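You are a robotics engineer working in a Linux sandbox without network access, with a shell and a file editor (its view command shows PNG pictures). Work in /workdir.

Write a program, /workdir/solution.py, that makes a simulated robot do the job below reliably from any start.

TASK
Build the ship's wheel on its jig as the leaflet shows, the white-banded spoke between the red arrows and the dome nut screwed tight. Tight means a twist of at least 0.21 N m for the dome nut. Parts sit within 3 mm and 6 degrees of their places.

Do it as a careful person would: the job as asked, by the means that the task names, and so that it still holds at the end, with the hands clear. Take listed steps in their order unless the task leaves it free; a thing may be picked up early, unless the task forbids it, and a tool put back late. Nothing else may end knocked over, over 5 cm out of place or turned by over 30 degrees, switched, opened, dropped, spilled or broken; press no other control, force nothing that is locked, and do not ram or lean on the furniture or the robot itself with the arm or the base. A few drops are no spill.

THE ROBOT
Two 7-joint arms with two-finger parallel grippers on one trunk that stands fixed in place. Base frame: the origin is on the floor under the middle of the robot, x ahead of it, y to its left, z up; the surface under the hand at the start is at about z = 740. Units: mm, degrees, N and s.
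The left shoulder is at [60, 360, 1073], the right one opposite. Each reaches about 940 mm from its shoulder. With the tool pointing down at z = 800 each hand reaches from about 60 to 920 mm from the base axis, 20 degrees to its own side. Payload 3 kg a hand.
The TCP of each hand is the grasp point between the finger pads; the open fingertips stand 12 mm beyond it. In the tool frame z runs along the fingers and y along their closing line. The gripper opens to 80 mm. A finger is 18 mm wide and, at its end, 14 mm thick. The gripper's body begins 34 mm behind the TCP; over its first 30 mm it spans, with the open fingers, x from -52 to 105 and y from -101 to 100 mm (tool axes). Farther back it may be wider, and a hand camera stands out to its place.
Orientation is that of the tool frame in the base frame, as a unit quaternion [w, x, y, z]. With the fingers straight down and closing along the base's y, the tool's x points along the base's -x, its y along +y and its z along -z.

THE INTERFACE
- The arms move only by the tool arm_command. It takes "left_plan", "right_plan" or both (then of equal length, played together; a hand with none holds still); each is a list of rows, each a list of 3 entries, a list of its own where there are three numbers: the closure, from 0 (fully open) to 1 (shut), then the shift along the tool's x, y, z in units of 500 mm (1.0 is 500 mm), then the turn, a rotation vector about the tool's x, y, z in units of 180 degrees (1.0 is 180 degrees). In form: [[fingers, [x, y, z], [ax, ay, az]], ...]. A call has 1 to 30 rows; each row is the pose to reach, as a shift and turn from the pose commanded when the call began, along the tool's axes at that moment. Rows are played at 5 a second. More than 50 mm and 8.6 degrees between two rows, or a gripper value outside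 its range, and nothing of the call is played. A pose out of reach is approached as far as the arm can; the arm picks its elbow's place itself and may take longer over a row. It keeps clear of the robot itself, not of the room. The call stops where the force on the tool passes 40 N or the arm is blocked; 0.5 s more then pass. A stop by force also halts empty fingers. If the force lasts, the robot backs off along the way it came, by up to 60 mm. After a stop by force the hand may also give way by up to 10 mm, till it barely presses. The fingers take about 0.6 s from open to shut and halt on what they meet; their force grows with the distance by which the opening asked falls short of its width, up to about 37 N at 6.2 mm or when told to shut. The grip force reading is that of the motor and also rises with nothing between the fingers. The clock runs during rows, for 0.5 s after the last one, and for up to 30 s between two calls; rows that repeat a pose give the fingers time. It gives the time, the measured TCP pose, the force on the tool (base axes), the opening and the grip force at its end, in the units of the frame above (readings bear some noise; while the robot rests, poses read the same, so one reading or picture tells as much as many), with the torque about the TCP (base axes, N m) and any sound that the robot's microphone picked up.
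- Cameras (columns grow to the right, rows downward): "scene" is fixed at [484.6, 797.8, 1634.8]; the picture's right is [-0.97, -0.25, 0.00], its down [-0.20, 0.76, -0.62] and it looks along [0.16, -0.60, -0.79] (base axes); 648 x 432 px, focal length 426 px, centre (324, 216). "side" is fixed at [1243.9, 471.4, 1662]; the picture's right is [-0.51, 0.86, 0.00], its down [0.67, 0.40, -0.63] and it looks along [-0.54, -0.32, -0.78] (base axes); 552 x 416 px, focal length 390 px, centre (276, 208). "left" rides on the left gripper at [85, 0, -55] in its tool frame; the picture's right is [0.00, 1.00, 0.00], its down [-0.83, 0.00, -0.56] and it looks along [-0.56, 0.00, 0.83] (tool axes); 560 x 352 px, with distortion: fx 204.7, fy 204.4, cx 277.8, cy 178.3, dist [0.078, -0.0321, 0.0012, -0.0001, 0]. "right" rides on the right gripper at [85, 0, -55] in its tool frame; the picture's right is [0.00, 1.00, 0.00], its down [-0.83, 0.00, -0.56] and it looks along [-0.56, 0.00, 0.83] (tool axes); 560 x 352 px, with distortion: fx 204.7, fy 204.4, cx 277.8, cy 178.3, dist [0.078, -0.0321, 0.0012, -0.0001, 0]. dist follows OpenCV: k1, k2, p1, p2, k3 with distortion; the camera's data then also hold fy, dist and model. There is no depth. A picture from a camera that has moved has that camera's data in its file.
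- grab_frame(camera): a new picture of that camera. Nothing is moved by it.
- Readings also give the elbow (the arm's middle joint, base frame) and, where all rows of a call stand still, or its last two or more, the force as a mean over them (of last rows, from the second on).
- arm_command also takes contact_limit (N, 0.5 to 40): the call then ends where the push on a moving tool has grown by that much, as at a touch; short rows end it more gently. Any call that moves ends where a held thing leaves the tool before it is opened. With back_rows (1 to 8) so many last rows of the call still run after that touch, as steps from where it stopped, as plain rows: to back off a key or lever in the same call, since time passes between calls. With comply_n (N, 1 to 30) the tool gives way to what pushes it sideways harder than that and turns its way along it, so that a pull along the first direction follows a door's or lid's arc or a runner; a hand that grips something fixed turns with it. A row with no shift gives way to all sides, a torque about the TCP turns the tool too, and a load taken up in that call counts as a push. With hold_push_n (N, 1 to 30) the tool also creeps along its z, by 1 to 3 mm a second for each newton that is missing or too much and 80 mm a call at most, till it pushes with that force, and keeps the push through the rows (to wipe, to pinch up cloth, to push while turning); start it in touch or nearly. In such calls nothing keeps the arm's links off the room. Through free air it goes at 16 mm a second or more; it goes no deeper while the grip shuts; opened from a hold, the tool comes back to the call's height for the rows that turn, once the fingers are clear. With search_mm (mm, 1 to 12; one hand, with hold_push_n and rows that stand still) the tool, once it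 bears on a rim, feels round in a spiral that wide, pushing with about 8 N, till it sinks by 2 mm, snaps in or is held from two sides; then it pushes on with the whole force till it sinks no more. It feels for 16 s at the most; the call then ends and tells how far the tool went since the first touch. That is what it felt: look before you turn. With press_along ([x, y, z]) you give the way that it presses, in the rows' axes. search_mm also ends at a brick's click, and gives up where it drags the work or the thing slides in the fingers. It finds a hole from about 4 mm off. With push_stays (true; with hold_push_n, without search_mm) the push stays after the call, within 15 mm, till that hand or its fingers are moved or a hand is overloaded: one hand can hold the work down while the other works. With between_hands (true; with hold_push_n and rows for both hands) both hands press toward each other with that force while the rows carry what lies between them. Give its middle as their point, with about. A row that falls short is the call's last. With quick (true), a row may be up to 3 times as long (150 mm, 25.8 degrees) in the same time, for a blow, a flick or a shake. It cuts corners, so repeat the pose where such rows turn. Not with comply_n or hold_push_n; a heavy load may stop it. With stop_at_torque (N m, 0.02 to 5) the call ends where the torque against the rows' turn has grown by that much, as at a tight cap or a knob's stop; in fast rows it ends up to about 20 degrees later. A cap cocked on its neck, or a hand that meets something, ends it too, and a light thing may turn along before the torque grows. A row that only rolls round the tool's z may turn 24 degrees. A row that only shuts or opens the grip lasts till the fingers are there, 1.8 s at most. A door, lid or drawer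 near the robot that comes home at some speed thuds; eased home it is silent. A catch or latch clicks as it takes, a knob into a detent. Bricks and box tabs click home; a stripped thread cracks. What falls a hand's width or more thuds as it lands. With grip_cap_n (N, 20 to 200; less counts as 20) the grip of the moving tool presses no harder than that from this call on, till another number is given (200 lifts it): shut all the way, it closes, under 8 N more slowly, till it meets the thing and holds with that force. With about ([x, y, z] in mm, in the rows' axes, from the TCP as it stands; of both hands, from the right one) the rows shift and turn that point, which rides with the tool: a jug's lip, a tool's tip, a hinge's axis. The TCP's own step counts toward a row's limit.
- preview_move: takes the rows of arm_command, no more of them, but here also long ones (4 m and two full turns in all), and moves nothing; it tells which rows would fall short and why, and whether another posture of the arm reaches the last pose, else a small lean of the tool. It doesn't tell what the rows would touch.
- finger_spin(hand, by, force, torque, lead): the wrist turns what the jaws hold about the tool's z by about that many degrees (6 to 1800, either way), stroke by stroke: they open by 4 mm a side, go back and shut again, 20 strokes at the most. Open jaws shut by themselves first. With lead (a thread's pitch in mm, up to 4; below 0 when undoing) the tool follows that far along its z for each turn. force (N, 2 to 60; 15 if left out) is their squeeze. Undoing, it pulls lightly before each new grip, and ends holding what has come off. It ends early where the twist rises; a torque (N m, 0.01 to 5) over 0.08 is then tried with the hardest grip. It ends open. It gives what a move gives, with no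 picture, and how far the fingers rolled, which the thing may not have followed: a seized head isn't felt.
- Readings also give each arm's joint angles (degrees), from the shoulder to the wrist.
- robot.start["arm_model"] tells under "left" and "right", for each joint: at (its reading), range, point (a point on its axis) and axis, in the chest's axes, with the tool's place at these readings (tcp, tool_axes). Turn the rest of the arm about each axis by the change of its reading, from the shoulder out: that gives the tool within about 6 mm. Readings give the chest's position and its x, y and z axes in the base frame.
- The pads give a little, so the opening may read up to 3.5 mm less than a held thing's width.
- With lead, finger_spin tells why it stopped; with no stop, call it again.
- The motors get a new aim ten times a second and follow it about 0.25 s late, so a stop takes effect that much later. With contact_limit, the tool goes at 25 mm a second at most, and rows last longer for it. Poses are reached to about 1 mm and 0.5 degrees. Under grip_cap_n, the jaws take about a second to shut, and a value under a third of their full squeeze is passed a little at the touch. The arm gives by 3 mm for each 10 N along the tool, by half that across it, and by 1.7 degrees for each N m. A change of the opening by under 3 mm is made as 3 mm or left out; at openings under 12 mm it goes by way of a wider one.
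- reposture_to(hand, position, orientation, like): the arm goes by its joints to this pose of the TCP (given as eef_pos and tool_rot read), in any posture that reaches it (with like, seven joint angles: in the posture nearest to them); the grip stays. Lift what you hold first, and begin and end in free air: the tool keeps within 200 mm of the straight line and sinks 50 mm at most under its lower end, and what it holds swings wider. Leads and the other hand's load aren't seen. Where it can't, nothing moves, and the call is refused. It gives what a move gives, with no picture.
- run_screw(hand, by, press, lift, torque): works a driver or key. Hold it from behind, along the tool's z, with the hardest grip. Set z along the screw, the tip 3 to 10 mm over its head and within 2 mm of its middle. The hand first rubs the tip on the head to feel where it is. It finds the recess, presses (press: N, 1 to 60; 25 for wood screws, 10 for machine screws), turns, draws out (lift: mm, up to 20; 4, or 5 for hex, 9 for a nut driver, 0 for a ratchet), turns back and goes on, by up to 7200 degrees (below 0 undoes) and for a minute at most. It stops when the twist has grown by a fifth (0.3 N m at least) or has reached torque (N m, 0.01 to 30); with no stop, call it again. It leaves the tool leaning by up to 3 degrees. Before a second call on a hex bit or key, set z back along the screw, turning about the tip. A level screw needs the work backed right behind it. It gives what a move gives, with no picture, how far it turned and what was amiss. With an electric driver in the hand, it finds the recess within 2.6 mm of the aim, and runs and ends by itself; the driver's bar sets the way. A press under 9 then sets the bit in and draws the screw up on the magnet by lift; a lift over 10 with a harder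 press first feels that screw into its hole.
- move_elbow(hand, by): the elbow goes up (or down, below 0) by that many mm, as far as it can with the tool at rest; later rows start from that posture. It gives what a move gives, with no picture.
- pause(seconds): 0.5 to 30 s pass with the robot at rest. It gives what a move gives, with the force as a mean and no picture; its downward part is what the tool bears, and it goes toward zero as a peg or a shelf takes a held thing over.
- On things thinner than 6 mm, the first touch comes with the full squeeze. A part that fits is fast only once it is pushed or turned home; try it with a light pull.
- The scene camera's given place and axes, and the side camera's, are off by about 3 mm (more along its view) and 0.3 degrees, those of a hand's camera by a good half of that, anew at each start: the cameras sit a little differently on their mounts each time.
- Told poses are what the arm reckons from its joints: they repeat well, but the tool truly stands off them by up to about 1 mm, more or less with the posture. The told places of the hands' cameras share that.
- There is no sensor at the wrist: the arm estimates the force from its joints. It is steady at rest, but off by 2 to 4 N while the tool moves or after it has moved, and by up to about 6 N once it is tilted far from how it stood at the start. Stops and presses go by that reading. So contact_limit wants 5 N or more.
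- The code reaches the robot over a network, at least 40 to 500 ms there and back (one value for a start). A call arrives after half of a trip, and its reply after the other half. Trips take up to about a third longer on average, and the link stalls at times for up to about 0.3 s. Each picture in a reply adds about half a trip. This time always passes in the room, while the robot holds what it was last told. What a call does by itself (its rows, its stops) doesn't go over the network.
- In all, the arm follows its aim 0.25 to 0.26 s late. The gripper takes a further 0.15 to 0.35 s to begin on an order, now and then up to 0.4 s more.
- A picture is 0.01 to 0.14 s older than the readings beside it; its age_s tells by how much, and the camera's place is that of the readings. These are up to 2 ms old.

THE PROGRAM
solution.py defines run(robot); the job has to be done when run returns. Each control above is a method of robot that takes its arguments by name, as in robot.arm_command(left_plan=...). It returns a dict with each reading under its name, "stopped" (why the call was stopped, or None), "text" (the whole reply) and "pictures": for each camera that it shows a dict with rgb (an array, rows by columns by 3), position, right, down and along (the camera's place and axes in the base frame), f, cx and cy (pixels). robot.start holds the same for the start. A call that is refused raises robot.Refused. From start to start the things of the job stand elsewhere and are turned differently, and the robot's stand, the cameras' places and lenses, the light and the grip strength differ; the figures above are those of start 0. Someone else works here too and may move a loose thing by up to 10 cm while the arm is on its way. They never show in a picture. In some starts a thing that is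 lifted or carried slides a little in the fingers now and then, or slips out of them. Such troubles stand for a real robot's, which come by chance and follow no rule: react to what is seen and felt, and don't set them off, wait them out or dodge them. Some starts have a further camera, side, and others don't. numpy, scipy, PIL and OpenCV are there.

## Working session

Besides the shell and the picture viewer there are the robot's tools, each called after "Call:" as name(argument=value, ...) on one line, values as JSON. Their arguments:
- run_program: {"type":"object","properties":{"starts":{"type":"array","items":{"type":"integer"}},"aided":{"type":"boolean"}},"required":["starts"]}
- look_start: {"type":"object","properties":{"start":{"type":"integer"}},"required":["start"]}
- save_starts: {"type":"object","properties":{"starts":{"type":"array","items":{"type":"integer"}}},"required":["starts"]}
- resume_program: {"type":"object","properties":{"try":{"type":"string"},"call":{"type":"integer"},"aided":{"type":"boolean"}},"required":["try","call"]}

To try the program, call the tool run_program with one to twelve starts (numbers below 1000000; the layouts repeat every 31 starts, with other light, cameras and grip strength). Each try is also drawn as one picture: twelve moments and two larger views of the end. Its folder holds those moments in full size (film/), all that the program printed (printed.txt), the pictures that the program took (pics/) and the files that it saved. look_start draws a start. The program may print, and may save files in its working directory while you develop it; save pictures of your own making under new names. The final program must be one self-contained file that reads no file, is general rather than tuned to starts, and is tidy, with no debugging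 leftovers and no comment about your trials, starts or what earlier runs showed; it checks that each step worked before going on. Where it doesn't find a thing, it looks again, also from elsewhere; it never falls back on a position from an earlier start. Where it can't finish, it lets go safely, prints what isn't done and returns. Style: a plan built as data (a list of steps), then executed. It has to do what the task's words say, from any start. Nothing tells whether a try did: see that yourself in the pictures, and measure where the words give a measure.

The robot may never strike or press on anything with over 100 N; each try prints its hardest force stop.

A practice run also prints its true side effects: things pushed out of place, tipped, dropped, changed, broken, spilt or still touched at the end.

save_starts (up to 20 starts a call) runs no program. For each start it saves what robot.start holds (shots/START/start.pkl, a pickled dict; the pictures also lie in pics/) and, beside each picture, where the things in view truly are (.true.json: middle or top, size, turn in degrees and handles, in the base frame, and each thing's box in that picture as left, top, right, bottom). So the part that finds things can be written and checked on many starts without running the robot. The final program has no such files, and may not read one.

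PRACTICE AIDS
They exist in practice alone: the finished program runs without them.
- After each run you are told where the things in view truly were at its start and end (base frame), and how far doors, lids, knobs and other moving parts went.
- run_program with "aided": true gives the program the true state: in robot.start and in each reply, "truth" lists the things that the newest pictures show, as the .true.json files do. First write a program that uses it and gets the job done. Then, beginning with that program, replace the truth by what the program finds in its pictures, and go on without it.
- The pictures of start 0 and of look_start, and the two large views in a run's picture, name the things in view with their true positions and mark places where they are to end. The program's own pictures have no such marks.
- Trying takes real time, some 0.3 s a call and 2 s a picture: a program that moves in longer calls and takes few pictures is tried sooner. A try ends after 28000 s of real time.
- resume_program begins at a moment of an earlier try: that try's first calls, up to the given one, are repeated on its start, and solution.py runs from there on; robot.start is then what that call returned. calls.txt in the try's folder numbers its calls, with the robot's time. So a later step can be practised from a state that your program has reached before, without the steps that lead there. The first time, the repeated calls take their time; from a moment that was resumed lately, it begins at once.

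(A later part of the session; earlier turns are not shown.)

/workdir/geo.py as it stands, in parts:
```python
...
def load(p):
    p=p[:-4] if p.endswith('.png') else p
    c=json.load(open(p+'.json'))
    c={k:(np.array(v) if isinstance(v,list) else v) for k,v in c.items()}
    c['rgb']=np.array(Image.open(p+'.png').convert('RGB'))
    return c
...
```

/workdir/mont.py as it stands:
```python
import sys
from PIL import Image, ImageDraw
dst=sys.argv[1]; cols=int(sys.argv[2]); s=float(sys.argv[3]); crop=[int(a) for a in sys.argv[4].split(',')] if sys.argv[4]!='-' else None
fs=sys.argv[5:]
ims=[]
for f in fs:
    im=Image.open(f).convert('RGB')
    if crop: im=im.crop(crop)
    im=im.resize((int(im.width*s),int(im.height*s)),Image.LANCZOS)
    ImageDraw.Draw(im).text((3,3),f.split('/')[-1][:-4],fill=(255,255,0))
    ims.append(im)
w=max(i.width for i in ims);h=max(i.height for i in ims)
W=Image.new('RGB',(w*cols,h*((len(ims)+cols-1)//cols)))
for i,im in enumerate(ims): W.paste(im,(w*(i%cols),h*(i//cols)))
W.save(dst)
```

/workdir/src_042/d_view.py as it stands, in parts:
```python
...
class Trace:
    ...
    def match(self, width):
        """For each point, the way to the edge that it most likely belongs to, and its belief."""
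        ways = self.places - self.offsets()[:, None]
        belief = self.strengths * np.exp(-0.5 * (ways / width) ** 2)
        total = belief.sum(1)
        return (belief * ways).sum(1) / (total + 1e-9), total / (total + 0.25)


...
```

Call:
run_program(starts=[632,633,634,635,636,637,638,639,640,641,642,643])

```text
start 632: the program ran to its end; ended at 948 s after 396 calls; force stops 0; side effects: none; picture: runs/046_start632/film.png
truly, at the start (base frame, mm): wheel hub middle [704.0, -162.0, 758.0], turned -164.0 degrees; wheel spoke middle [677.0, 484.0, 751.0], turned 94.0 degrees; rim segment middle [426.0, -238.0, 750.0], turned 52.0 degrees; wheel spoke middle [547.0, 468.0, 751.0], turned -90.0 degrees; rim segment middle [603.0, -288.0, 750.0], turned 156.0 degrees; king spoke middle [590.0, 482.0, 751.0], turned 93.0 degrees; rim segment middle [519.0, -121.0, 750.0], turned 2.0 degrees; wheel spoke middle [801.0, 446.0, 751.0], turned 110.0 degrees; rim segment middle [538.0, -252.0, 750.0], turned -4.0 degrees; wheel spoke middle [440.0, 422.0, 751.0], turned -97.0 degrees; rim segment middle [600.0, -147.0, 750.0], turned 14.0 degrees; wheel spoke middle [634.0, 436.0, 751.0], turned -90.0 degrees; rim segment middle [508.0, -348.0, 750.0], turned -48.0 degrees; wheel spoke middle [725.0, 435.0, 751.0], turned -93.0 degrees; rim segment middle [826.0, -115.0, 750.0], turned 30.0 degrees; wheel spoke middle [503.0, 469.0, 751.0], turned 91.0 degrees
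truly, at the end (base frame, mm): wheel hub middle [635.0, 120.0, 770.0], turned -180.0 degrees; wheel spoke middle [708.0, 47.0, 763.0], turned -45.0 degrees; rim segment middle [743.0, 75.0, 762.0], turned -22.0 degrees; wheel spoke middle [532.0, 120.0, 763.0], turned 180.0 degrees; rim segment middle [528.0, 164.0, 762.0], turned 157.0 degrees; king spoke middle [738.0, 121.0, 763.0], turned 0.0 degrees; rim segment middle [743.0, 165.0, 762.0], turned 23.0 degrees; wheel spoke middle [634.0, 224.0, 763.0], turned 90.0 degrees; rim segment middle [679.0, 11.0, 762.0], turned -68.0 degrees; wheel spoke middle [562.0, 193.0, 763.0], turned 135.0 degrees; rim segment middle [679.0, 229.0, 762.0], turned 67.0 degrees; wheel spoke middle [635.0, 17.0, 763.0], turned -90.0 degrees; rim segment middle [590.0, 13.0, 762.0], turned -112.0 degrees; wheel spoke middle [561.0, 47.0, 763.0], turned -135.0 degrees; rim segment middle [590.0, 228.0, 762.0], turned 113.0 degrees; wheel spoke middle [708.0, 193.0, 763.0], turned 45.0 degrees

start 633: the program ran to its end; ended at 893 s after 425 calls; force stops 0; side effects: none; picture: runs/046_start633/film.png
truly, at the start (base frame, mm): wheel hub middle [631.0, -90.0, 758.0], turned -5.0 degrees; wheel spoke middle [529.0, 488.0, 751.0], turned 91.0 degrees; rim segment middle [320.0, -152.0, 750.0], turned 4.0 degrees; wheel spoke middle [387.0, 411.0, 751.0], turned -89.0 degrees; rim segment middle [414.0, -392.0, 750.0], turned 139.0 degrees; king spoke middle [436.0, 508.0, 751.0], turned 93.0 degrees; rim segment middle [384.0, -123.0, 750.0], turned -13.0 degrees; wheel spoke middle [641.0, 353.0, 751.0], turned 88.0 degrees; rim segment middle [538.0, -299.0, 750.0], turned -27.0 degrees; wheel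 spoke middle [284.0, 482.0, 751.0], turned -91.0 degrees; rim segment middle [574.0, -191.0, 750.0], turned 103.0 degrees; wheel spoke middle [487.0, 461.0, 751.0], turned -91.0 degrees; rim segment middle [413.0, -246.0, 750.0], turned -5.0 degrees; wheel spoke middle [589.0, 367.0, 751.0], turned -86.0 degrees; rim segment middle [482.0, -109.0, 750.0], turned -1.0 degrees; wheel spoke middle [336.0, 505.0, 751.0], turned 82.0 degrees
truly, at the end (base frame, mm): wheel hub middle [485.0, 120.0, 770.0], turned 0.0 degrees; wheel spoke middle [558.0, 193.0, 763.0], turned 45.0 degrees; rim segment middle [440.0, 227.0, 762.0], turned 113.0 degrees; wheel spoke middle [383.0, 120.0, 763.0], turned -180.0 degrees; rim segment middle [378.0, 75.0, 762.0], turned -157.0 degrees; king spoke middle [588.0, 119.0, 763.0], turned 0.0 degrees; rim segment middle [529.0, 228.0, 762.0], turned 68.0 degrees; wheel spoke middle [485.0, 223.0, 763.0], turned 90.0 degrees; rim segment middle [593.0, 74.0, 762.0], turned -23.0 degrees; wheel spoke middle [412.0, 192.0, 763.0], turned 135.0 degrees; rim segment middle [378.0, 164.0, 762.0], turned 158.0 degrees; wheel spoke middle [413.0, 47.0, 763.0], turned -135.0 degrees; rim segment middle [530.0, 11.0, 762.0], turned -67.0 degrees; wheel spoke middle [486.0, 16.0, 763.0], turned -90.0 degrees; rim segment middle [593.0, 165.0, 762.0], turned 22.0 degrees; wheel spoke middle [558.0, 47.0, 763.0], turned -45.0 degrees

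start 634: the program ran to its end; ended at 2417 s after 1530 calls; force stops 0; side effects: none; picture: runs/046_start634/film.png
truly, at the start (base frame, mm): wheel hub middle [832.0, -135.0, 758.0], turned 176.0 degrees; wheel spoke middle [733.0, 392.0, 751.0], turned 88.0 degrees; rim segment middle [507.0, -235.0, 750.0], turned 23.0 degrees; wheel spoke middle [588.0, 378.0, 751.0], turned -90.0 degrees; rim segment middle [509.0, -334.0, 750.0], turned 127.0 degrees; king spoke middle [641.0, 421.0, 751.0], turned 86.0 degrees; rim segment middle [686.0, -212.0, 750.0], turned -13.0 degrees; wheel spoke middle [867.0, 375.0, 751.0], turned 57.0 degrees; rim segment middle [572.0, -417.0, 750.0], turned 79.0 degrees; wheel spoke middle [485.0, 381.0, 751.0], turned -88.0 degrees; rim segment middle [621.0, -159.0, 750.0], turned -9.0 degrees; wheel spoke middle [693.0, 387.0, 751.0], turned -90.0 degrees; rim segment middle [645.0, -313.0, 750.0], turned 3.0 degrees; wheel spoke middle [775.0, 386.0, 751.0], turned -90.0 degrees; rim segment middle [776.0, -258.0, 750.0], turned 61.0 degrees; wheel spoke middle [541.0, 350.0, 751.0], turned 96.0 degrees
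truly, at the end (base frame, mm): wheel hub middle [685.0, 70.0, 770.0], turned 180.0 degrees; wheel spoke middle [686.0, 172.0, 763.0], turned 90.0 degrees; rim segment middle [507.0, -235.0, 750.0], turned 23.0 degrees; wheel spoke middle [685.0, -34.0, 763.0], turned -90.0 degrees; rim segment middle [563.0, -138.0, 750.0], turned -158.0 degrees; king spoke middle [789.0, 70.0, 763.0], turned 0.0 degrees; rim segment middle [793.0, 114.0, 762.0], turned 22.0 degrees; wheel spoke middle [758.0, -3.0, 763.0], turned -45.0 degrees; rim segment middle [572.0, -417.0, 750.0], turned 79.0 degrees; wheel spoke middle [758.0, 143.0, 763.0], turned 45.0 degrees; rim segment middle [621.0, -159.0, 750.0], turned -9.0 degrees; wheel spoke middle [612.0, -4.0, 763.0], turned -135.0 degrees; rim segment middle [645.0, -313.0, 750.0], turned 3.0 degrees; wheel spoke middle [581.0, 70.0, 763.0], turned 180.0 degrees; rim segment middle [641.0, 178.0, 762.0], turned 111.0 degrees; wheel spoke middle [612.0, 143.0, 763.0], turned 135.0 degrees
seat the hub: the hub slipped out of the fingers
seat the spoke at 45 degrees: the spoke cannot be made out in the fingers
seat the segment at 22.5 degrees: the segment slipped out of the fingers
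seat the segment at 22.5 degrees: the segment slipped out of the fingers
seat the segment at 202.5 degrees: the segment does not go in
seat the segment at 202.5 degrees: the segment does not go in
seat the segment at 202.5 degrees: the segment does not go in
seat the segment at 202.5 degrees: the segment does not go in
seat the segment at 202.5 degrees: the segment does not go in
seat the segment at 202.5 degrees: the segment does not go in
seat the segment at 202.5 degrees: the segment does not go in
seat the segment at 202.5 degrees: the segment does not go in
seat the segment at 202.5 degrees: the segment does not go in
seat the segment at 202.5 degrees: the segment does not go in
seat the segment at 202.5 degrees: the segment does not go in
seat the segment at 202.5 degrees: the segment does not go in
seat the segment at 202.5 degrees: the segment does not go in
seat the segment at 202.5 degrees: the segment does not go in
seat the segment at 202.5 degrees: the segment does not go in
seat the segment at 202.5 degrees: the segment does not go in
seat the segment at 202.5 degrees: the segment does not go in
seat the segment at 202.5 degrees: the segment does not go in
seat the segment at 202.5 degrees: the segment does not go in
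seat the segment at 202.5 degrees: the segment does not go in
not done: seat the segment at 202.5 degrees
not done: seat the segment at 292.5 degrees
not done: seat the segment at 67.5 degrees
not done: seat the segment at 157.5 degrees
not done: seat the segment at 247.5 degrees
not done: seat the segment at 337.5 degrees
not done: check the wheel
not done: seat the cap
not done: start the dome nut
not done: tighten the dome nut
not done: check the wheel

start 635: the program ran to its end; ended at 1130 s after 485 calls; force stops 0; side effects: none; picture: runs/046_start635/film.png
truly, at the start (base frame, mm): wheel hub middle [796.0, -209.0, 758.0], turned -104.0 degrees; wheel spoke middle [780.0, 364.0, 751.0], turned 90.0 degrees; rim segment middle [553.0, -167.0, 750.0], turned 2.0 degrees; wheel spoke middle [644.0, 356.0, 751.0], turned -89.0 degrees; rim segment middle [608.0, -349.0, 750.0], turned -39.0 degrees; king spoke middle [685.0, 346.0, 751.0], turned 89.0 degrees; rim segment middle [623.0, -224.0, 750.0], turned -3.0 degrees; wheel spoke middle [897.0, 319.0, 751.0], turned 104.0 degrees; rim segment middle [588.0, -451.0, 750.0], turned 63.0 degrees; wheel spoke middle [546.0, 347.0, 751.0], turned -86.0 degrees; rim segment middle [706.0, -246.0, 750.0], turned 9.0 degrees; wheel spoke middle [729.0, 310.0, 751.0], turned -93.0 degrees; rim segment middle [731.0, -444.0, 750.0], turned 105.0 degrees; wheel spoke middle [824.0, 292.0, 751.0], turned 91.0 degrees; rim segment middle [917.0, -302.0, 750.0], turned -91.0 degrees; wheel spoke middle [597.0, 352.0, 751.0], turned 91.0 degrees
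truly, at the end (base frame, mm): wheel hub middle [735.0, 20.0, 770.0], turned -90.0 degrees; wheel spoke middle [807.0, 93.0, 763.0], turned 45.0 degrees; rim segment middle [779.0, 128.0, 762.0], turned 68.0 degrees; wheel spoke middle [632.0, 19.0, 763.0], turned -180.0 degrees; rim segment middle [780.0, -88.0, 762.0], turned -67.0 degrees; king spoke middle [839.0, 20.0, 763.0], turned 0.0 degrees; rim segment middle [843.0, 65.0, 762.0], turned 23.0 degrees; wheel spoke middle [808.0, -53.0, 763.0], turned -45.0 degrees; rim segment middle [627.0, 64.0, 762.0], turned 158.0 degrees; wheel spoke middle [735.0, -84.0, 763.0], turned -90.0 degrees; rim segment middle [689.0, -89.0, 762.0], turned -112.0 degrees; wheel spoke middle [661.0, -54.0, 763.0], turned -135.0 degrees; rim segment middle [627.0, -25.0, 762.0], turned -158.0 degrees; wheel spoke middle [662.0, 93.0, 763.0], turned 135.0 degrees; rim segment middle [843.0, -24.0, 762.0], turned -23.0 degrees; wheel spoke middle [734.0, 123.0, 763.0], turned 90.0 degrees
seat the hub: the fingers did not get hold of the hub
seat the spoke at 180 degrees: the spoke slipped out of the fingers
seat the spoke at 135 degrees: the spoke slipped out of the fingers

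start 636: the program ran to its end; ended at 890 s after 421 calls; force stops 0; side effects: none; picture: runs/046_start636/film.png
truly, at the start (base frame, mm): wheel hub middle [857.0, -29.0, 758.0], turned 0.0 degrees; wheel spoke middle [730.0, 471.0, 751.0], turned 95.0 degrees; rim segment middle [513.0, -147.0, 750.0], turned 1.0 degrees; wheel spoke middle [593.0, 435.0, 751.0], turned -90.0 degrees; rim segment middle [483.0, -266.0, 750.0], turned -2.0 degrees; king spoke middle [631.0, 484.0, 751.0], turned 90.0 degrees; rim segment middle [571.0, -131.0, 750.0], turned 15.0 degrees; wheel spoke middle [853.0, 381.0, 751.0], turned 95.0 degrees; rim segment middle [557.0, -252.0, 750.0], turned -22.0 degrees; wheel spoke middle [488.0, 417.0, 751.0], turned -88.0 degrees; rim segment middle [646.0, -108.0, 750.0], turned 9.0 degrees; wheel spoke middle [681.0, 428.0, 751.0], turned -91.0 degrees; rim segment middle [640.0, -260.0, 750.0], turned 3.0 degrees; wheel spoke middle [798.0, 460.0, 751.0], turned -89.0 degrees; rim segment middle [766.0, -388.0, 750.0], turned 124.0 degrees; wheel spoke middle [544.0, 439.0, 751.0], turned 96.0 degrees
truly, at the end (base frame, mm): wheel hub middle [685.0, 120.0, 770.0], turned 0.0 degrees; wheel spoke middle [758.0, 193.0, 763.0], turned 45.0 degrees; rim segment middle [793.0, 76.0, 762.0], turned -22.0 degrees; wheel spoke middle [581.0, 119.0, 763.0], turned -180.0 degrees; rim segment middle [640.0, 228.0, 762.0], turned 113.0 degrees; king spoke middle [788.0, 120.0, 763.0], turned 0.0 degrees; rim segment middle [729.0, 228.0, 762.0], turned 68.0 degrees; wheel spoke middle [685.0, 223.0, 763.0], turned 90.0 degrees; rim segment middle [730.0, 12.0, 762.0], turned -68.0 degrees; wheel spoke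 middle [758.0, 47.0, 763.0], turned -45.0 degrees; rim segment middle [793.0, 165.0, 762.0], turned 23.0 degrees; wheel spoke middle [611.0, 46.0, 763.0], turned -135.0 degrees; rim segment middle [640.0, 12.0, 762.0], turned -112.0 degrees; wheel spoke middle [685.0, 16.0, 763.0], turned -90.0 degrees; rim segment middle [577.0, 75.0, 762.0], turned -157.0 degrees; wheel spoke middle [612.0, 193.0, 763.0], turned 135.0 degrees

start 637: the program ran to its end; ended at 1011 s after 432 calls; force stops 0; side effects: none; picture: runs/046_start637/film.png
truly, at the start (base frame, mm): wheel hub middle [726.0, -98.0, 758.0], turned 4.0 degrees; wheel spoke middle [680.0, 492.0, 751.0], turned 91.0 degrees; rim segment middle [453.0, -122.0, 750.0], turned 27.0 degrees; wheel spoke middle [547.0, 380.0, 751.0], turned -89.0 degrees; rim segment middle [550.0, -334.0, 750.0], turned 83.0 degrees; king spoke middle [594.0, 451.0, 751.0], turned 88.0 degrees; rim segment middle [519.0, -86.0, 750.0], turned 3.0 degrees; wheel spoke middle [775.0, 466.0, 751.0], turned 95.0 degrees; rim segment middle [644.0, -264.0, 750.0], turned -84.0 degrees; wheel spoke middle [453.0, 368.0, 751.0], turned -93.0 degrees; rim segment middle [586.0, -144.0, 750.0], turned -4.0 degrees; wheel spoke middle [635.0, 394.0, 751.0], turned -89.0 degrees; rim segment middle [879.0, -151.0, 750.0], turned -105.0 degrees; wheel spoke middle [725.0, 435.0, 751.0], turned -90.0 degrees; rim segment middle [646.0, -172.0, 750.0], turned 1.0 degrees; wheel spoke middle [502.0, 457.0, 751.0], turned 87.0 degrees
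truly, at the end (base frame, mm): wheel hub middle [635.0, 120.0, 770.0], turned 0.0 degrees; wheel spoke middle [634.0, 224.0, 763.0], turned 90.0 degrees; rim segment middle [589.0, 228.0, 762.0], turned 113.0 degrees; wheel spoke middle [708.0, 46.0, 763.0], turned -45.0 degrees; rim segment middle [526.0, 164.0, 762.0], turned 158.0 degrees; king spoke middle [739.0, 120.0, 763.0], turned 0.0 degrees; rim segment middle [679.0, 229.0, 762.0], turned 68.0 degrees; wheel spoke middle [561.0, 193.0, 763.0], turned 135.0 degrees; rim segment middle [589.0, 11.0, 762.0], turned -113.0 degrees; wheel spoke middle [634.0, 16.0, 763.0], turned -90.0 degrees; rim segment middle [744.0, 76.0, 762.0], turned -22.0 degrees; wheel spoke middle [561.0, 47.0, 763.0], turned -135.0 degrees; rim segment middle [527.0, 75.0, 762.0], turned -158.0 degrees; wheel spoke middle [532.0, 119.0, 763.0], turned -180.0 degrees; rim segment middle [744.0, 165.0, 762.0], turned 23.0 degrees; wheel spoke middle [708.0, 193.0, 763.0], turned 45.0 degrees
seat the white-banded spoke at 0 degrees: the fingers did not get hold of the white-banded spoke

start 638: the program ran to its end; ended at 1083 s after 458 calls; force stops 0; side effects: none; picture: runs/046_start638/film.png
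truly, at the start (base frame, mm): wheel hub middle [839.0, -89.0, 758.0], turned -162.0 degrees; wheel spoke middle [732.0, 474.0, 751.0], turned 90.0 degrees; rim segment middle [492.0, -123.0, 750.0], turned 3.0 degrees; wheel spoke middle [591.0, 449.0, 751.0], turned -91.0 degrees; rim segment middle [502.0, -311.0, 750.0], turned 15.0 degrees; king spoke middle [638.0, 468.0, 751.0], turned 92.0 degrees; rim segment middle [550.0, -120.0, 750.0], turned -5.0 degrees; wheel spoke middle [879.0, 374.0, 751.0], turned 85.0 degrees; rim segment middle [573.0, -294.0, 750.0], turned 4.0 degrees; wheel spoke middle [495.0, 426.0, 751.0], turned -89.0 degrees; rim segment middle [878.0, -287.0, 750.0], turned 172.0 degrees; wheel spoke middle [691.0, 432.0, 751.0], turned -91.0 degrees; rim segment middle [629.0, -226.0, 750.0], turned -12.0 degrees; wheel spoke middle [803.0, 351.0, 751.0], turned -84.0 degrees; rim segment middle [696.0, -101.0, 750.0], turned 54.0 degrees; wheel spoke middle [541.0, 428.0, 751.0], turned 94.0 degrees
truly, at the end (base frame, mm): wheel hub middle [685.0, 120.0, 770.0], turned 180.0 degrees; wheel spoke middle [757.0, 193.0, 763.0], turned 45.0 degrees; rim segment middle [729.0, 228.0, 762.0], turned 67.0 degrees; wheel spoke middle [582.0, 120.0, 763.0], turned -180.0 degrees; rim segment middle [577.0, 74.0, 762.0], turned -157.0 degrees; king spoke middle [789.0, 120.0, 763.0], turned 0.0 degrees; rim segment middle [793.0, 165.0, 762.0], turned 23.0 degrees; wheel spoke middle [612.0, 193.0, 763.0], turned 135.0 degrees; rim segment middle [576.0, 164.0, 762.0], turned 158.0 degrees; wheel spoke middle [758.0, 46.0, 763.0], turned -45.0 degrees; rim segment middle [793.0, 74.0, 762.0], turned -23.0 degrees; wheel spoke middle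 [612.0, 46.0, 763.0], turned -135.0 degrees; rim segment middle [730.0, 11.0, 762.0], turned -68.0 degrees; wheel spoke middle [685.0, 16.0, 763.0], turned -90.0 degrees; rim segment middle [640.0, 229.0, 762.0], turned 112.0 degrees; wheel spoke middle [685.0, 223.0, 763.0], turned 90.0 degrees
seat the segment at 67.5 degrees: the segment slipped out of the fingers

start 639: the program ran to its end; ended at 1056 s after 449 calls; force stops 0; side effects: none; picture: runs/046_start639/film.png
truly, at the start (base frame, mm): wheel hub middle [610.0, -167.0, 758.0], turned -14.0 degrees; wheel spoke middle [531.0, 342.0, 751.0], turned 93.0 degrees; rim segment middle [316.0, -227.0, 750.0], turned 4.0 degrees; wheel spoke middle [396.0, 331.0, 751.0], turned -93.0 degrees; rim segment middle [350.0, -347.0, 750.0], turned -134.0 degrees; king spoke middle [439.0, 364.0, 751.0], turned 90.0 degrees; rim segment middle [371.0, -249.0, 750.0], turned -6.0 degrees; wheel spoke middle [616.0, 319.0, 751.0], turned 91.0 degrees; rim segment middle [432.0, -498.0, 750.0], turned 31.0 degrees; wheel spoke middle [302.0, 282.0, 751.0], turned -85.0 degrees; rim segment middle [432.0, -214.0, 750.0], turned -11.0 degrees; wheel spoke middle [481.0, 350.0, 751.0], turned -88.0 degrees; rim segment middle [441.0, -336.0, 750.0], turned 3.0 degrees; wheel spoke middle [576.0, 346.0, 751.0], turned -90.0 degrees; rim segment middle [507.0, -217.0, 750.0], turned 21.0 degrees; wheel spoke middle [348.0, 364.0, 751.0], turned 90.0 degrees
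truly, at the end (base frame, mm): wheel hub middle [485.0, 20.0, 770.0], turned 0.0 degrees; wheel spoke middle [485.0, 124.0, 763.0], turned 90.0 degrees; rim segment middle [530.0, -88.0, 762.0], turned -67.0 degrees; wheel spoke middle [412.0, 93.0, 763.0], turned 135.0 degrees; rim segment middle [440.0, -88.0, 762.0], turned -113.0 degrees; king spoke middle [588.0, 20.0, 763.0], turned 0.0 degrees; rim segment middle [593.0, 65.0, 762.0], turned 22.0 degrees; wheel spoke middle [558.0, -54.0, 763.0], turned -45.0 degrees; rim segment middle [377.0, 64.0, 762.0], turned 158.0 degrees; wheel spoke middle [485.0, -84.0, 763.0], turned -90.0 degrees; rim segment middle [592.0, -25.0, 762.0], turned -22.0 degrees; wheel spoke middle [381.0, 20.0, 763.0], turned -180.0 degrees; rim segment middle [377.0, -25.0, 762.0], turned -157.0 degrees; wheel spoke middle [412.0, -53.0, 763.0], turned -135.0 degrees; rim segment middle [531.0, 128.0, 762.0], turned 67.0 degrees; wheel spoke middle [559.0, 93.0, 763.0], turned 45.0 degrees
seat the white-banded spoke at 0 degrees: the fingers did not get hold of the white-banded spoke
seat the cap: the cap slipped out of the fingers

start 640: the program ran to its end; ended at 1131 s after 474 calls; force stops 0; side effects: none; picture: runs/046_start640/film.png
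truly, at the start (base frame, mm): wheel hub middle [723.0, -161.0, 758.0], turned 178.0 degrees; wheel spoke middle [677.0, 370.0, 751.0], turned 91.0 degrees; rim segment middle [448.0, -139.0, 750.0], turned 2.0 degrees; wheel spoke middle [541.0, 380.0, 751.0], turned -90.0 degrees; rim segment middle [563.0, -442.0, 750.0], turned 67.0 degrees; king spoke middle [589.0, 414.0, 751.0], turned 90.0 degrees; rim segment middle [452.0, -426.0, 750.0], turned 15.0 degrees; wheel spoke middle [825.0, 341.0, 751.0], turned -103.0 degrees; rim segment middle [471.0, -272.0, 750.0], turned -104.0 degrees; wheel spoke middle [445.0, 363.0, 751.0], turned -85.0 degrees; rim segment middle [822.0, -55.0, 750.0], turned -180.0 degrees; wheel spoke middle [635.0, 374.0, 751.0], turned -89.0 degrees; rim segment middle [571.0, -294.0, 750.0], turned 30.0 degrees; wheel spoke middle [749.0, 351.0, 751.0], turned -94.0 degrees; rim segment middle [606.0, -175.0, 750.0], turned -153.0 degrees; wheel spoke middle [497.0, 430.0, 751.0], turned 86.0 degrees
truly, at the end (base frame, mm): wheel hub middle [635.0, 70.0, 770.0], turned 180.0 degrees; wheel spoke middle [635.0, 174.0, 763.0], turned 90.0 degrees; rim segment middle [743.0, 115.0, 762.0], turned 22.0 degrees; wheel spoke middle [562.0, -3.0, 763.0], turned -135.0 degrees; rim segment middle [527.0, 114.0, 762.0], turned 158.0 degrees; king spoke middle [738.0, 70.0, 763.0], turned 0.0 degrees; rim segment middle [591.0, -39.0, 762.0], turned -112.0 degrees; wheel spoke middle [532.0, 70.0, 763.0], turned -180.0 degrees; rim segment middle [527.0, 24.0, 762.0], turned -157.0 degrees; wheel spoke middle [708.0, 143.0, 763.0], turned 44.0 degrees; rim segment middle [743.0, 26.0, 762.0], turned -22.0 degrees; wheel spoke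 middle [635.0, -34.0, 763.0], turned -90.0 degrees; rim segment middle [591.0, 178.0, 762.0], turned 113.0 degrees; wheel spoke middle [562.0, 143.0, 763.0], turned 135.0 degrees; rim segment middle [680.0, 178.0, 762.0], turned 67.0 degrees; wheel spoke middle [708.0, -3.0, 763.0], turned -45.0 degrees
seat the spoke at 90 degrees: the spoke slipped out of the fingers
seat the spoke at 225 degrees: the fingers did not get hold of the spoke

start 641: the program ran to its end; ended at 874 s after 415 calls; force stops 0; side effects: none; picture: runs/046_start641/film.png
truly, at the start (base frame, mm): wheel hub middle [773.0, -139.0, 758.0], turned 116.0 degrees; wheel spoke middle [681.0, 341.0, 751.0], turned 90.0 degrees; rim segment middle [434.0, 117.0, 750.0], turned -164.0 degrees; wheel spoke middle [538.0, 403.0, 751.0], turned -88.0 degrees; rim segment middle [514.0, -330.0, 750.0], turned -72.0 degrees; king spoke middle [591.0, 419.0, 751.0], turned 87.0 degrees; rim segment middle [520.0, -120.0, 750.0], turned -6.0 degrees; wheel spoke middle [773.0, 450.0, 751.0], turned 96.0 degrees; rim segment middle [594.0, -427.0, 750.0], turned 118.0 degrees; wheel spoke middle [431.0, 386.0, 751.0], turned -88.0 degrees; rim segment middle [577.0, -190.0, 750.0], turned -3.0 degrees; wheel spoke middle [634.0, 386.0, 751.0], turned -90.0 degrees; rim segment middle [698.0, -340.0, 750.0], turned -31.0 degrees; wheel spoke middle [725.0, 386.0, 751.0], turned -90.0 degrees; rim segment middle [653.0, -161.0, 750.0], turned -30.0 degrees; wheel spoke middle [490.0, 392.0, 751.0], turned 89.0 degrees
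truly, at the end (base frame, mm): wheel hub middle [635.0, 70.0, 770.0], turned -180.0 degrees; wheel spoke middle [562.0, 143.0, 763.0], turned 135.0 degrees; rim segment middle [590.0, 178.0, 762.0], turned 113.0 degrees; wheel spoke middle [561.0, -3.0, 763.0], turned -135.0 degrees; rim segment middle [590.0, -38.0, 762.0], turned -112.0 degrees; king spoke middle [739.0, 70.0, 763.0], turned 0.0 degrees; rim segment middle [743.0, 116.0, 762.0], turned 23.0 degrees; wheel spoke middle [634.0, 173.0, 763.0], turned 90.0 degrees; rim segment middle [527.0, 114.0, 762.0], turned 158.0 degrees; wheel spoke middle [635.0, -33.0, 763.0], turned -90.0 degrees; rim segment middle [679.0, 179.0, 762.0], turned 68.0 degrees; wheel spoke middle [532.0, 69.0, 763.0], turned 180.0 degrees; rim segment middle [743.0, 24.0, 762.0], turned -23.0 degrees; wheel spoke middle [708.0, -4.0, 763.0], turned -45.0 degrees; rim segment middle [680.0, -39.0, 762.0], turned -68.0 degrees; wheel spoke middle [708.0, 144.0, 763.0], turned 45.0 degrees

start 642: the program ran to its end; ended at 1199 s after 573 calls; force stops 0; side effects: none; picture: runs/046_start642/film.png
truly, at the start (base frame, mm): wheel hub middle [912.0, -220.0, 758.0], turned -104.0 degrees; wheel spoke middle [781.0, 373.0, 751.0], turned 86.0 degrees; rim segment middle [590.0, -402.0, 750.0], turned -102.0 degrees; wheel spoke middle [638.0, 346.0, 751.0], turned -88.0 degrees; rim segment middle [779.0, -144.0, 750.0], turned -177.0 degrees; king spoke middle [687.0, 369.0, 751.0], turned 87.0 degrees; rim segment middle [514.0, -319.0, 750.0], turned 13.0 degrees; wheel spoke middle [881.0, 341.0, 751.0], turned 90.0 degrees; rim segment middle [583.0, -289.0, 750.0], turned 1.0 degrees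; wheel spoke middle [550.0, 368.0, 751.0], turned -86.0 degrees; rim segment middle [586.0, -176.0, 750.0], turned -163.0 degrees; wheel spoke middle [735.0, 398.0, 751.0], turned -90.0 degrees; rim segment middle [685.0, -359.0, 750.0], turned 10.0 degrees; wheel spoke middle [836.0, 359.0, 751.0], turned -91.0 degrees; rim segment middle [673.0, -165.0, 750.0], turned -49.0 degrees; wheel spoke middle [598.0, 414.0, 751.0], turned 90.0 degrees
truly, at the end (base frame, mm): wheel hub middle [735.0, 70.0, 770.0], turned -90.0 degrees; wheel spoke middle [662.0, 143.0, 763.0], turned 135.0 degrees; rim segment middle [690.0, -38.0, 762.0], turned -112.0 degrees; wheel spoke middle [809.0, 143.0, 763.0], turned 45.0 degrees; rim segment middle [627.0, 24.0, 762.0], turned -157.0 degrees; king spoke middle [839.0, 70.0, 763.0], turned 0.0 degrees; rim segment middle [844.0, 25.0, 762.0], turned -23.0 degrees; wheel spoke middle [808.0, -3.0, 763.0], turned -45.0 degrees; rim segment middle [691.0, 178.0, 762.0], turned 113.0 degrees; wheel spoke middle [735.0, -34.0, 763.0], turned -90.0 degrees; rim segment middle [779.0, 178.0, 762.0], turned 68.0 degrees; wheel spoke middle [632.0, 69.0, 763.0], turned -180.0 degrees; rim segment middle [626.0, 114.0, 762.0], turned 158.0 degrees; wheel spoke middle [662.0, -4.0, 763.0], turned -135.0 degrees; rim segment middle [780.0, -38.0, 762.0], turned -67.0 degrees; wheel spoke middle [735.0, 174.0, 763.0], turned 90.0 degrees
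seat the segment at 67.5 degrees: the segment does not go in
seat the segment at 67.5 degrees: the segment slipped out of the fingers
seat the segment at 337.5 degrees: the segment slipped out of the fingers

start 643: the program ran to its end; ended at 1036 s after 470 calls; force stops 0; side effects: none; picture: runs/046_start643/film.png
truly, at the start (base frame, mm): wheel hub middle [763.0, -102.0, 758.0], turned -99.0 degrees; wheel spoke middle [680.0, 464.0, 751.0], turned 90.0 degrees; rim segment middle [444.0, -137.0, 750.0], turned 10.0 degrees; wheel spoke middle [544.0, 399.0, 751.0], turned -95.0 degrees; rim segment middle [568.0, -256.0, 750.0], turned 143.0 degrees; king spoke middle [589.0, 464.0, 751.0], turned 90.0 degrees; rim segment middle [516.0, -129.0, 750.0], turned 8.0 degrees; wheel spoke middle [797.0, 417.0, 751.0], turned 80.0 degrees; rim segment middle [498.0, -339.0, 750.0], turned -80.0 degrees; wheel spoke middle [440.0, 379.0, 751.0], turned -96.0 degrees; rim segment middle [587.0, -114.0, 750.0], turned -8.0 degrees; wheel spoke middle [631.0, 414.0, 751.0], turned -93.0 degrees; rim segment middle [613.0, -383.0, 750.0], turned 153.0 degrees; wheel spoke middle [740.0, 441.0, 751.0], turned -87.0 degrees; rim segment middle [666.0, -100.0, 750.0], turned 3.0 degrees; wheel spoke middle [498.0, 464.0, 751.0], turned 90.0 degrees
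truly, at the end (base frame, mm): wheel hub middle [635.0, 120.0, 770.0], turned -90.0 degrees; wheel spoke middle [635.0, 224.0, 763.0], turned 90.0 degrees; rim segment middle [590.0, 228.0, 762.0], turned 113.0 degrees; wheel spoke middle [561.0, 46.0, 763.0], turned -135.0 degrees; rim segment middle [527.0, 164.0, 762.0], turned 157.0 degrees; king spoke middle [739.0, 120.0, 763.0], turned 0.0 degrees; rim segment middle [679.0, 229.0, 762.0], turned 67.0 degrees; wheel spoke middle [708.0, 193.0, 763.0], turned 45.0 degrees; rim segment middle [589.0, 12.0, 762.0], turned -112.0 degrees; wheel spoke middle [562.0, 192.0, 763.0], turned 135.0 degrees; rim segment middle [743.0, 75.0, 762.0], turned -22.0 degrees; wheel spoke middle [531.0, 119.0, 763.0], turned 180.0 degrees; rim segment middle [527.0, 75.0, 762.0], turned -157.0 degrees; wheel spoke middle [635.0, 16.0, 763.0], turned -91.0 degrees; rim segment middle [743.0, 165.0, 762.0], turned 23.0 degrees; wheel spoke middle [708.0, 46.0, 763.0], turned -45.0 degrees
seat the spoke at 45 degrees: the spoke slipped out of the fingers
seat the spoke at 225 degrees: the fingers did not get hold of the spoke
seat the segment at 67.5 degrees: the segment slipped out of the fingers
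```

```bash
cd /workdir && python3 - <<'EOF'
import re
L=[l.split() for l in open('runs/046_start634/calls.txt') if re.match(r'\d+ ',l)]
g=[(int(l[0]),float(l[1])) for l in L if l[3]=='grab_frame']
print(len(g)); print(g[55:125])
EOF
ls runs/046_start634/pics | grep png | sort -n | sed -n 58,128p | tr '\n' ' '
```

```text
347
[(247, 433.6), (249, 437.4), (251, 441.2), (255, 454.0), (267, 475.1), (269, 478.9), (271, 482.8), (275, 495.6), (281, 505.7), (288, 517.6), (293, 527.6), (299, 540.1), (303, 545.0), (307, 549.5), (314, 561.4), (318, 567.9), (324, 579.2), (328, 585.0), (332, 590.9), (336, 596.3), (340, 601.4), (344, 606.2), (348, 611.2), (352, 616.3), (356, 621.1), (360, 626.0), (372, 648.2), (374, 652.0), (376, 655.8), (379, 663.1), (385, 672.7), (389, 678.2), (393, 683.6), (397, 688.4), (401, 693.3), (405, 697.7), (409, 703.1), (413, 707.8), (417, 712.5), (421, 717.1), (433, 739.9), (435, 743.7), (437, 747.5), (440, 754.3), (446, 763.7), (450, 769.1), (454, 774.4), (458, 779.3), (462, 784.3), (466, 789.7), (470, 794.6), (474, 799.4), (478, 803.8), (482, 809.0), (494, 831.5), (496, 835.4), (498, 839.2), (501, 846.3), (507, 855.7), (511, 861.2), (515, 866.2), (519, 871.6), (523, 876.9), (527, 882.2), (531, 887.3), (535, 892.5), (539, 898.0), (543, 903.3), (555, 926.0), (557, 929.8)]
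269_left.png 274_left.png 287_right.png 289_right.png 291_right.png 295_left.png 308_right.png 310_right.png 313_right.png 317_left.png 323_left.png 331_left.png 336_right.png 343_right.png 347_right.png 351_right.png 358_right.png 362_right.png 369_right.png 373_right.png 377_right.png 381_right.png 386_right.png 390_right.png 394_right.png 398_right.png 402_right.png 406_right.png 419_right.png 421_right.png 423_right.png 426_right.png 433_right.png 437_right.png 441_right.png 445_right.png 449_right.png 453_right.png 458_right.png 462_right.png 466_right.png 470_right.png 483_right.png 485_right.png 487_right.png 490_right.png 496_right.png 500_right.png 504_right.png 509_right.png 513_right.png 517_right.png 521_right.png 525_right.png 529_right.png 533_right.png 546_right.png 548_right.png 550_right.png 553_right.png 559_right.png 563_right.png 568_right.png 572_right.png 576_right.png 580_right.png 584_right.png 588_right.png 592_right.png 596_right.png 609_right.png 
```

```bash
cd /workdir && P=runs/046_start634/pics; python3 mont.py /tmp/m1.png 2 2.2 110,60,450,300 $P/347_right.png $P/369_right.png $P/373_right.png $P/406_right.png
```

```text
(no output)
```

View /tmp/m1.png

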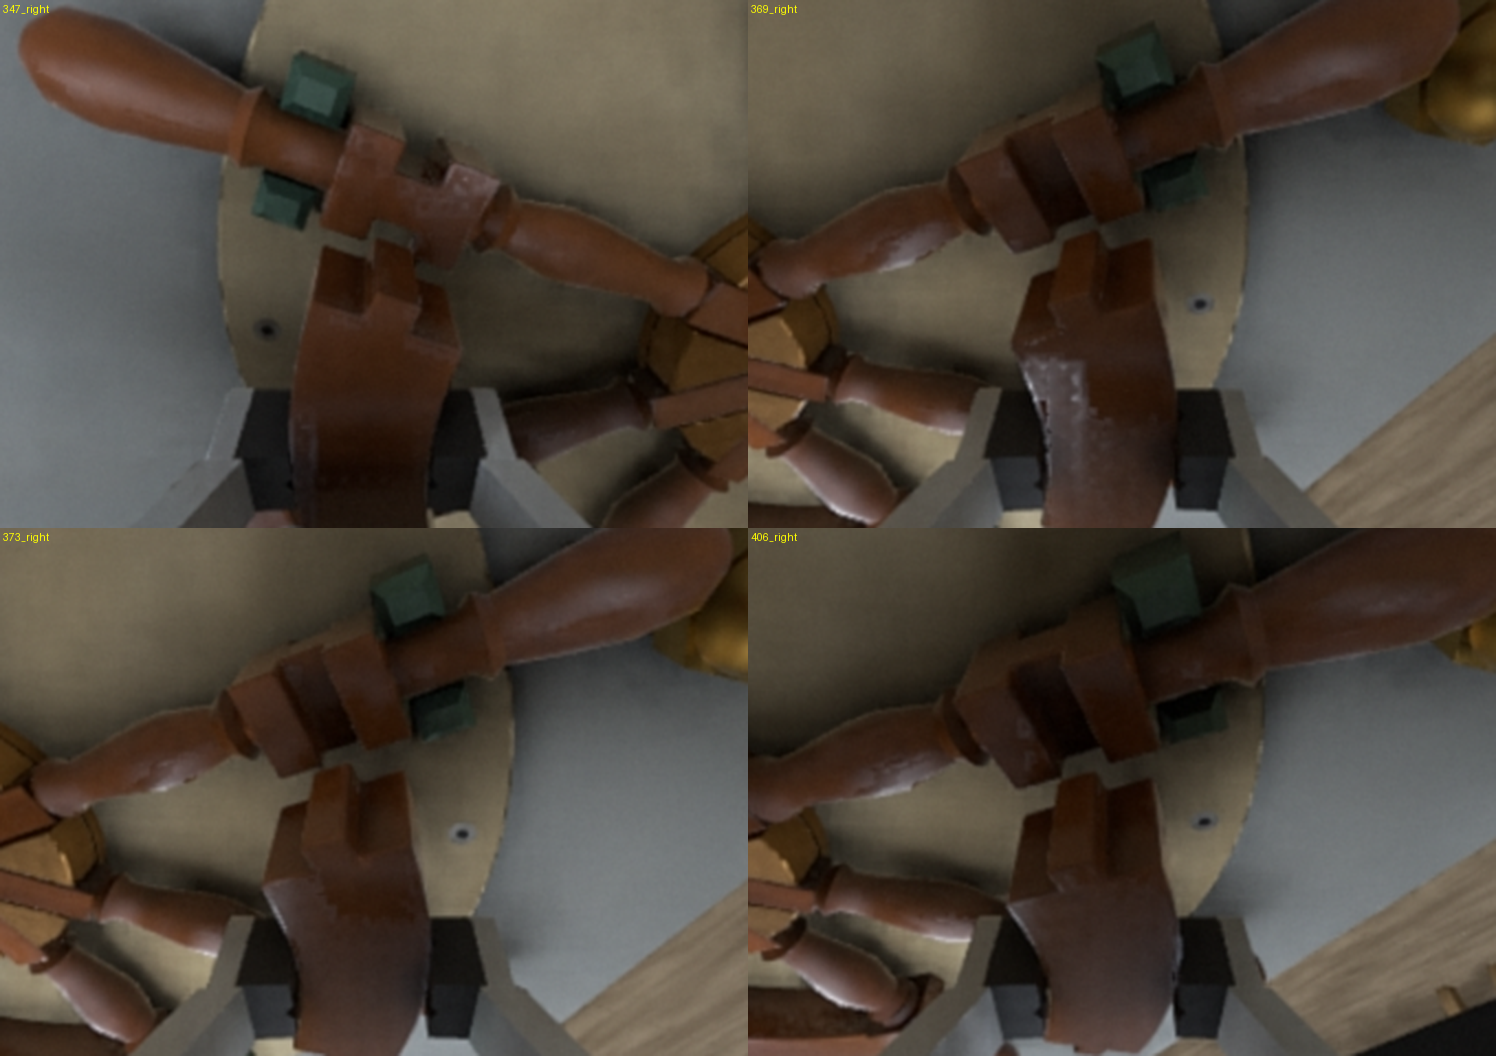

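```bash
cd /workdir && python3 - <<'EOF'
import re,glob,json,os
L=[l.split() for l in open('runs/046_start634/calls.txt') if re.match(r'\d+ ',l)]
g=[(int(l[0]),float(l[1])) for l in L if l[3]=='grab_frame']
P=sorted(glob.glob('runs/046_start634/pics/*.json'),key=lambda p:int(os.path.basename(p).split('_')[0]))
P=[p for p in P if not os.path.basename(p).startswith('000')]
print(len(P),len(g))
for p,c in list(zip(P,g))[:60]:
    d=json.load(open(p)); print(os.path.basename(p)[:-5],c,[round(x) for x in d['position']],end=' | ')
EOF
```

```text
347 347
001_scene (1, 0.1) [559, 877, 1466] | 005_left (5, 4.4) [366, 101, 1074] | 008_left (7, 6.9) [625, 8, 934] | 010_left (9, 10.0) [625, 128, 935] | 013_left (11, 13.0) [745, 128, 935] | 015_left (13, 15.6) [762, 32, 935] | 018_left (15, 18.6) [640, 510, 1015] | 020_left (17, 22.1) [470, 380, 1015] | 023_left (19, 24.3) [670, 380, 1014] | 027_right (22, 30.5) [623, 130, 934] | 029_right (24, 33.6) [624, 9, 934] | 032_right (26, 36.7) [744, 9, 934] | 034_right (28, 39.2) [761, 105, 935] | 037_right (30, 44.9) [669, -191, 1014] | 039_right (32, 47.1) [469, -151, 1014] | 042_right (34, 50.9) [619, -445, 1014] | 044_right (36, 54.2) [660, -381, 1014] | 048_right (39, 66.0) [899, -141, 912] | 061_right (49, 84.5) [755, -27, 934] | 063_right (51, 88.4) [766, -174, 934] | 066_right (53, 92.3) [888, -91, 935] | 070_right (56, 97.6) [899, -147, 911] | 077_right (62, 107.9) [752, 69, 922] | 082_right (65, 115.2) [752, 69, 882] | 090_right (72, 126.5) [752, 68, 922] | 096_left (77, 136.1) [636, 344, 864] | 104_left (83, 147.9) [712, 69, 857] | 112_left (90, 158.6) [651, 70, 874] | 116_left (94, 165.1) [732, 323, 875] | 123_left (100, 175.1) [686, 104, 869] | 132_left (107, 185.9) [686, 45, 883] | 136_left (111, 194.4) [776, 456, 875] | 143_left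 (117, 206.4) [651, 70, 869] | 151_left (124, 216.9) [712, 70, 886] | 156_left (128, 222.0) [588, 448, 875] | 163_left (134, 233.9) [685, 36, 885] | 170_left (141, 245.1) [684, 97, 886] | 175_left (145, 250.8) [483, 451, 875] | 182_left (151, 263.3) [710, 94, 868] | 192_left (160, 277.7) [742, 299, 936] | 194_left (162, 281.5) [700, 440, 934] | 196_left (164, 285.3) [843, 406, 935] | 200_left (167, 295.5) [737, 293, 875] | 206_left (173, 306.0) [710, 94, 868] | 214_left (180, 316.6) [667, 52, 886] | 218_left (184, 324.0) [531, 450, 875] | 225_left (190, 334.1) [541, 215, 868] | 233_left (197, 344.9) [585, 174, 886] | 237_left (201, 350.2) [696, 453, 879] | 243_left (207, 362.6) [662, 46, 868] | 251_left (214, 373.1) [706, 86, 890] | 255_left (218, 377.9) [908, 438, 903] | 262_left (224, 389.8) [813, -56, 913] | 269_left (231, 400.9) [770, -11, 916] | 274_left (235, 411.8) [687, -234, 917] | 287_right (247, 433.6) [720, -29, 934] | 289_right (249, 437.4) [733, -176, 934] | 291_right (251, 441.2) [854, -91, 934] | 295_left (255, 454.0) [736, -173, 918] | 308_right (267, 475.1) [703, 22, 934] | 
```

```bash
cd /workdir && P=runs/046_start634/pics; python3 mont.py /tmp/m1.png 4 1.15 110,40,450,300 $P/136_left.png $P/143_left.png $P/151_left.png $P/175_left.png $P/182_left.png $P/192_left.png $P/200_left.png $P/206_left.png $P/214_left.png $P/237_left.png $P/243_left.png $P/251_left.png
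```

```text
(no output)
```

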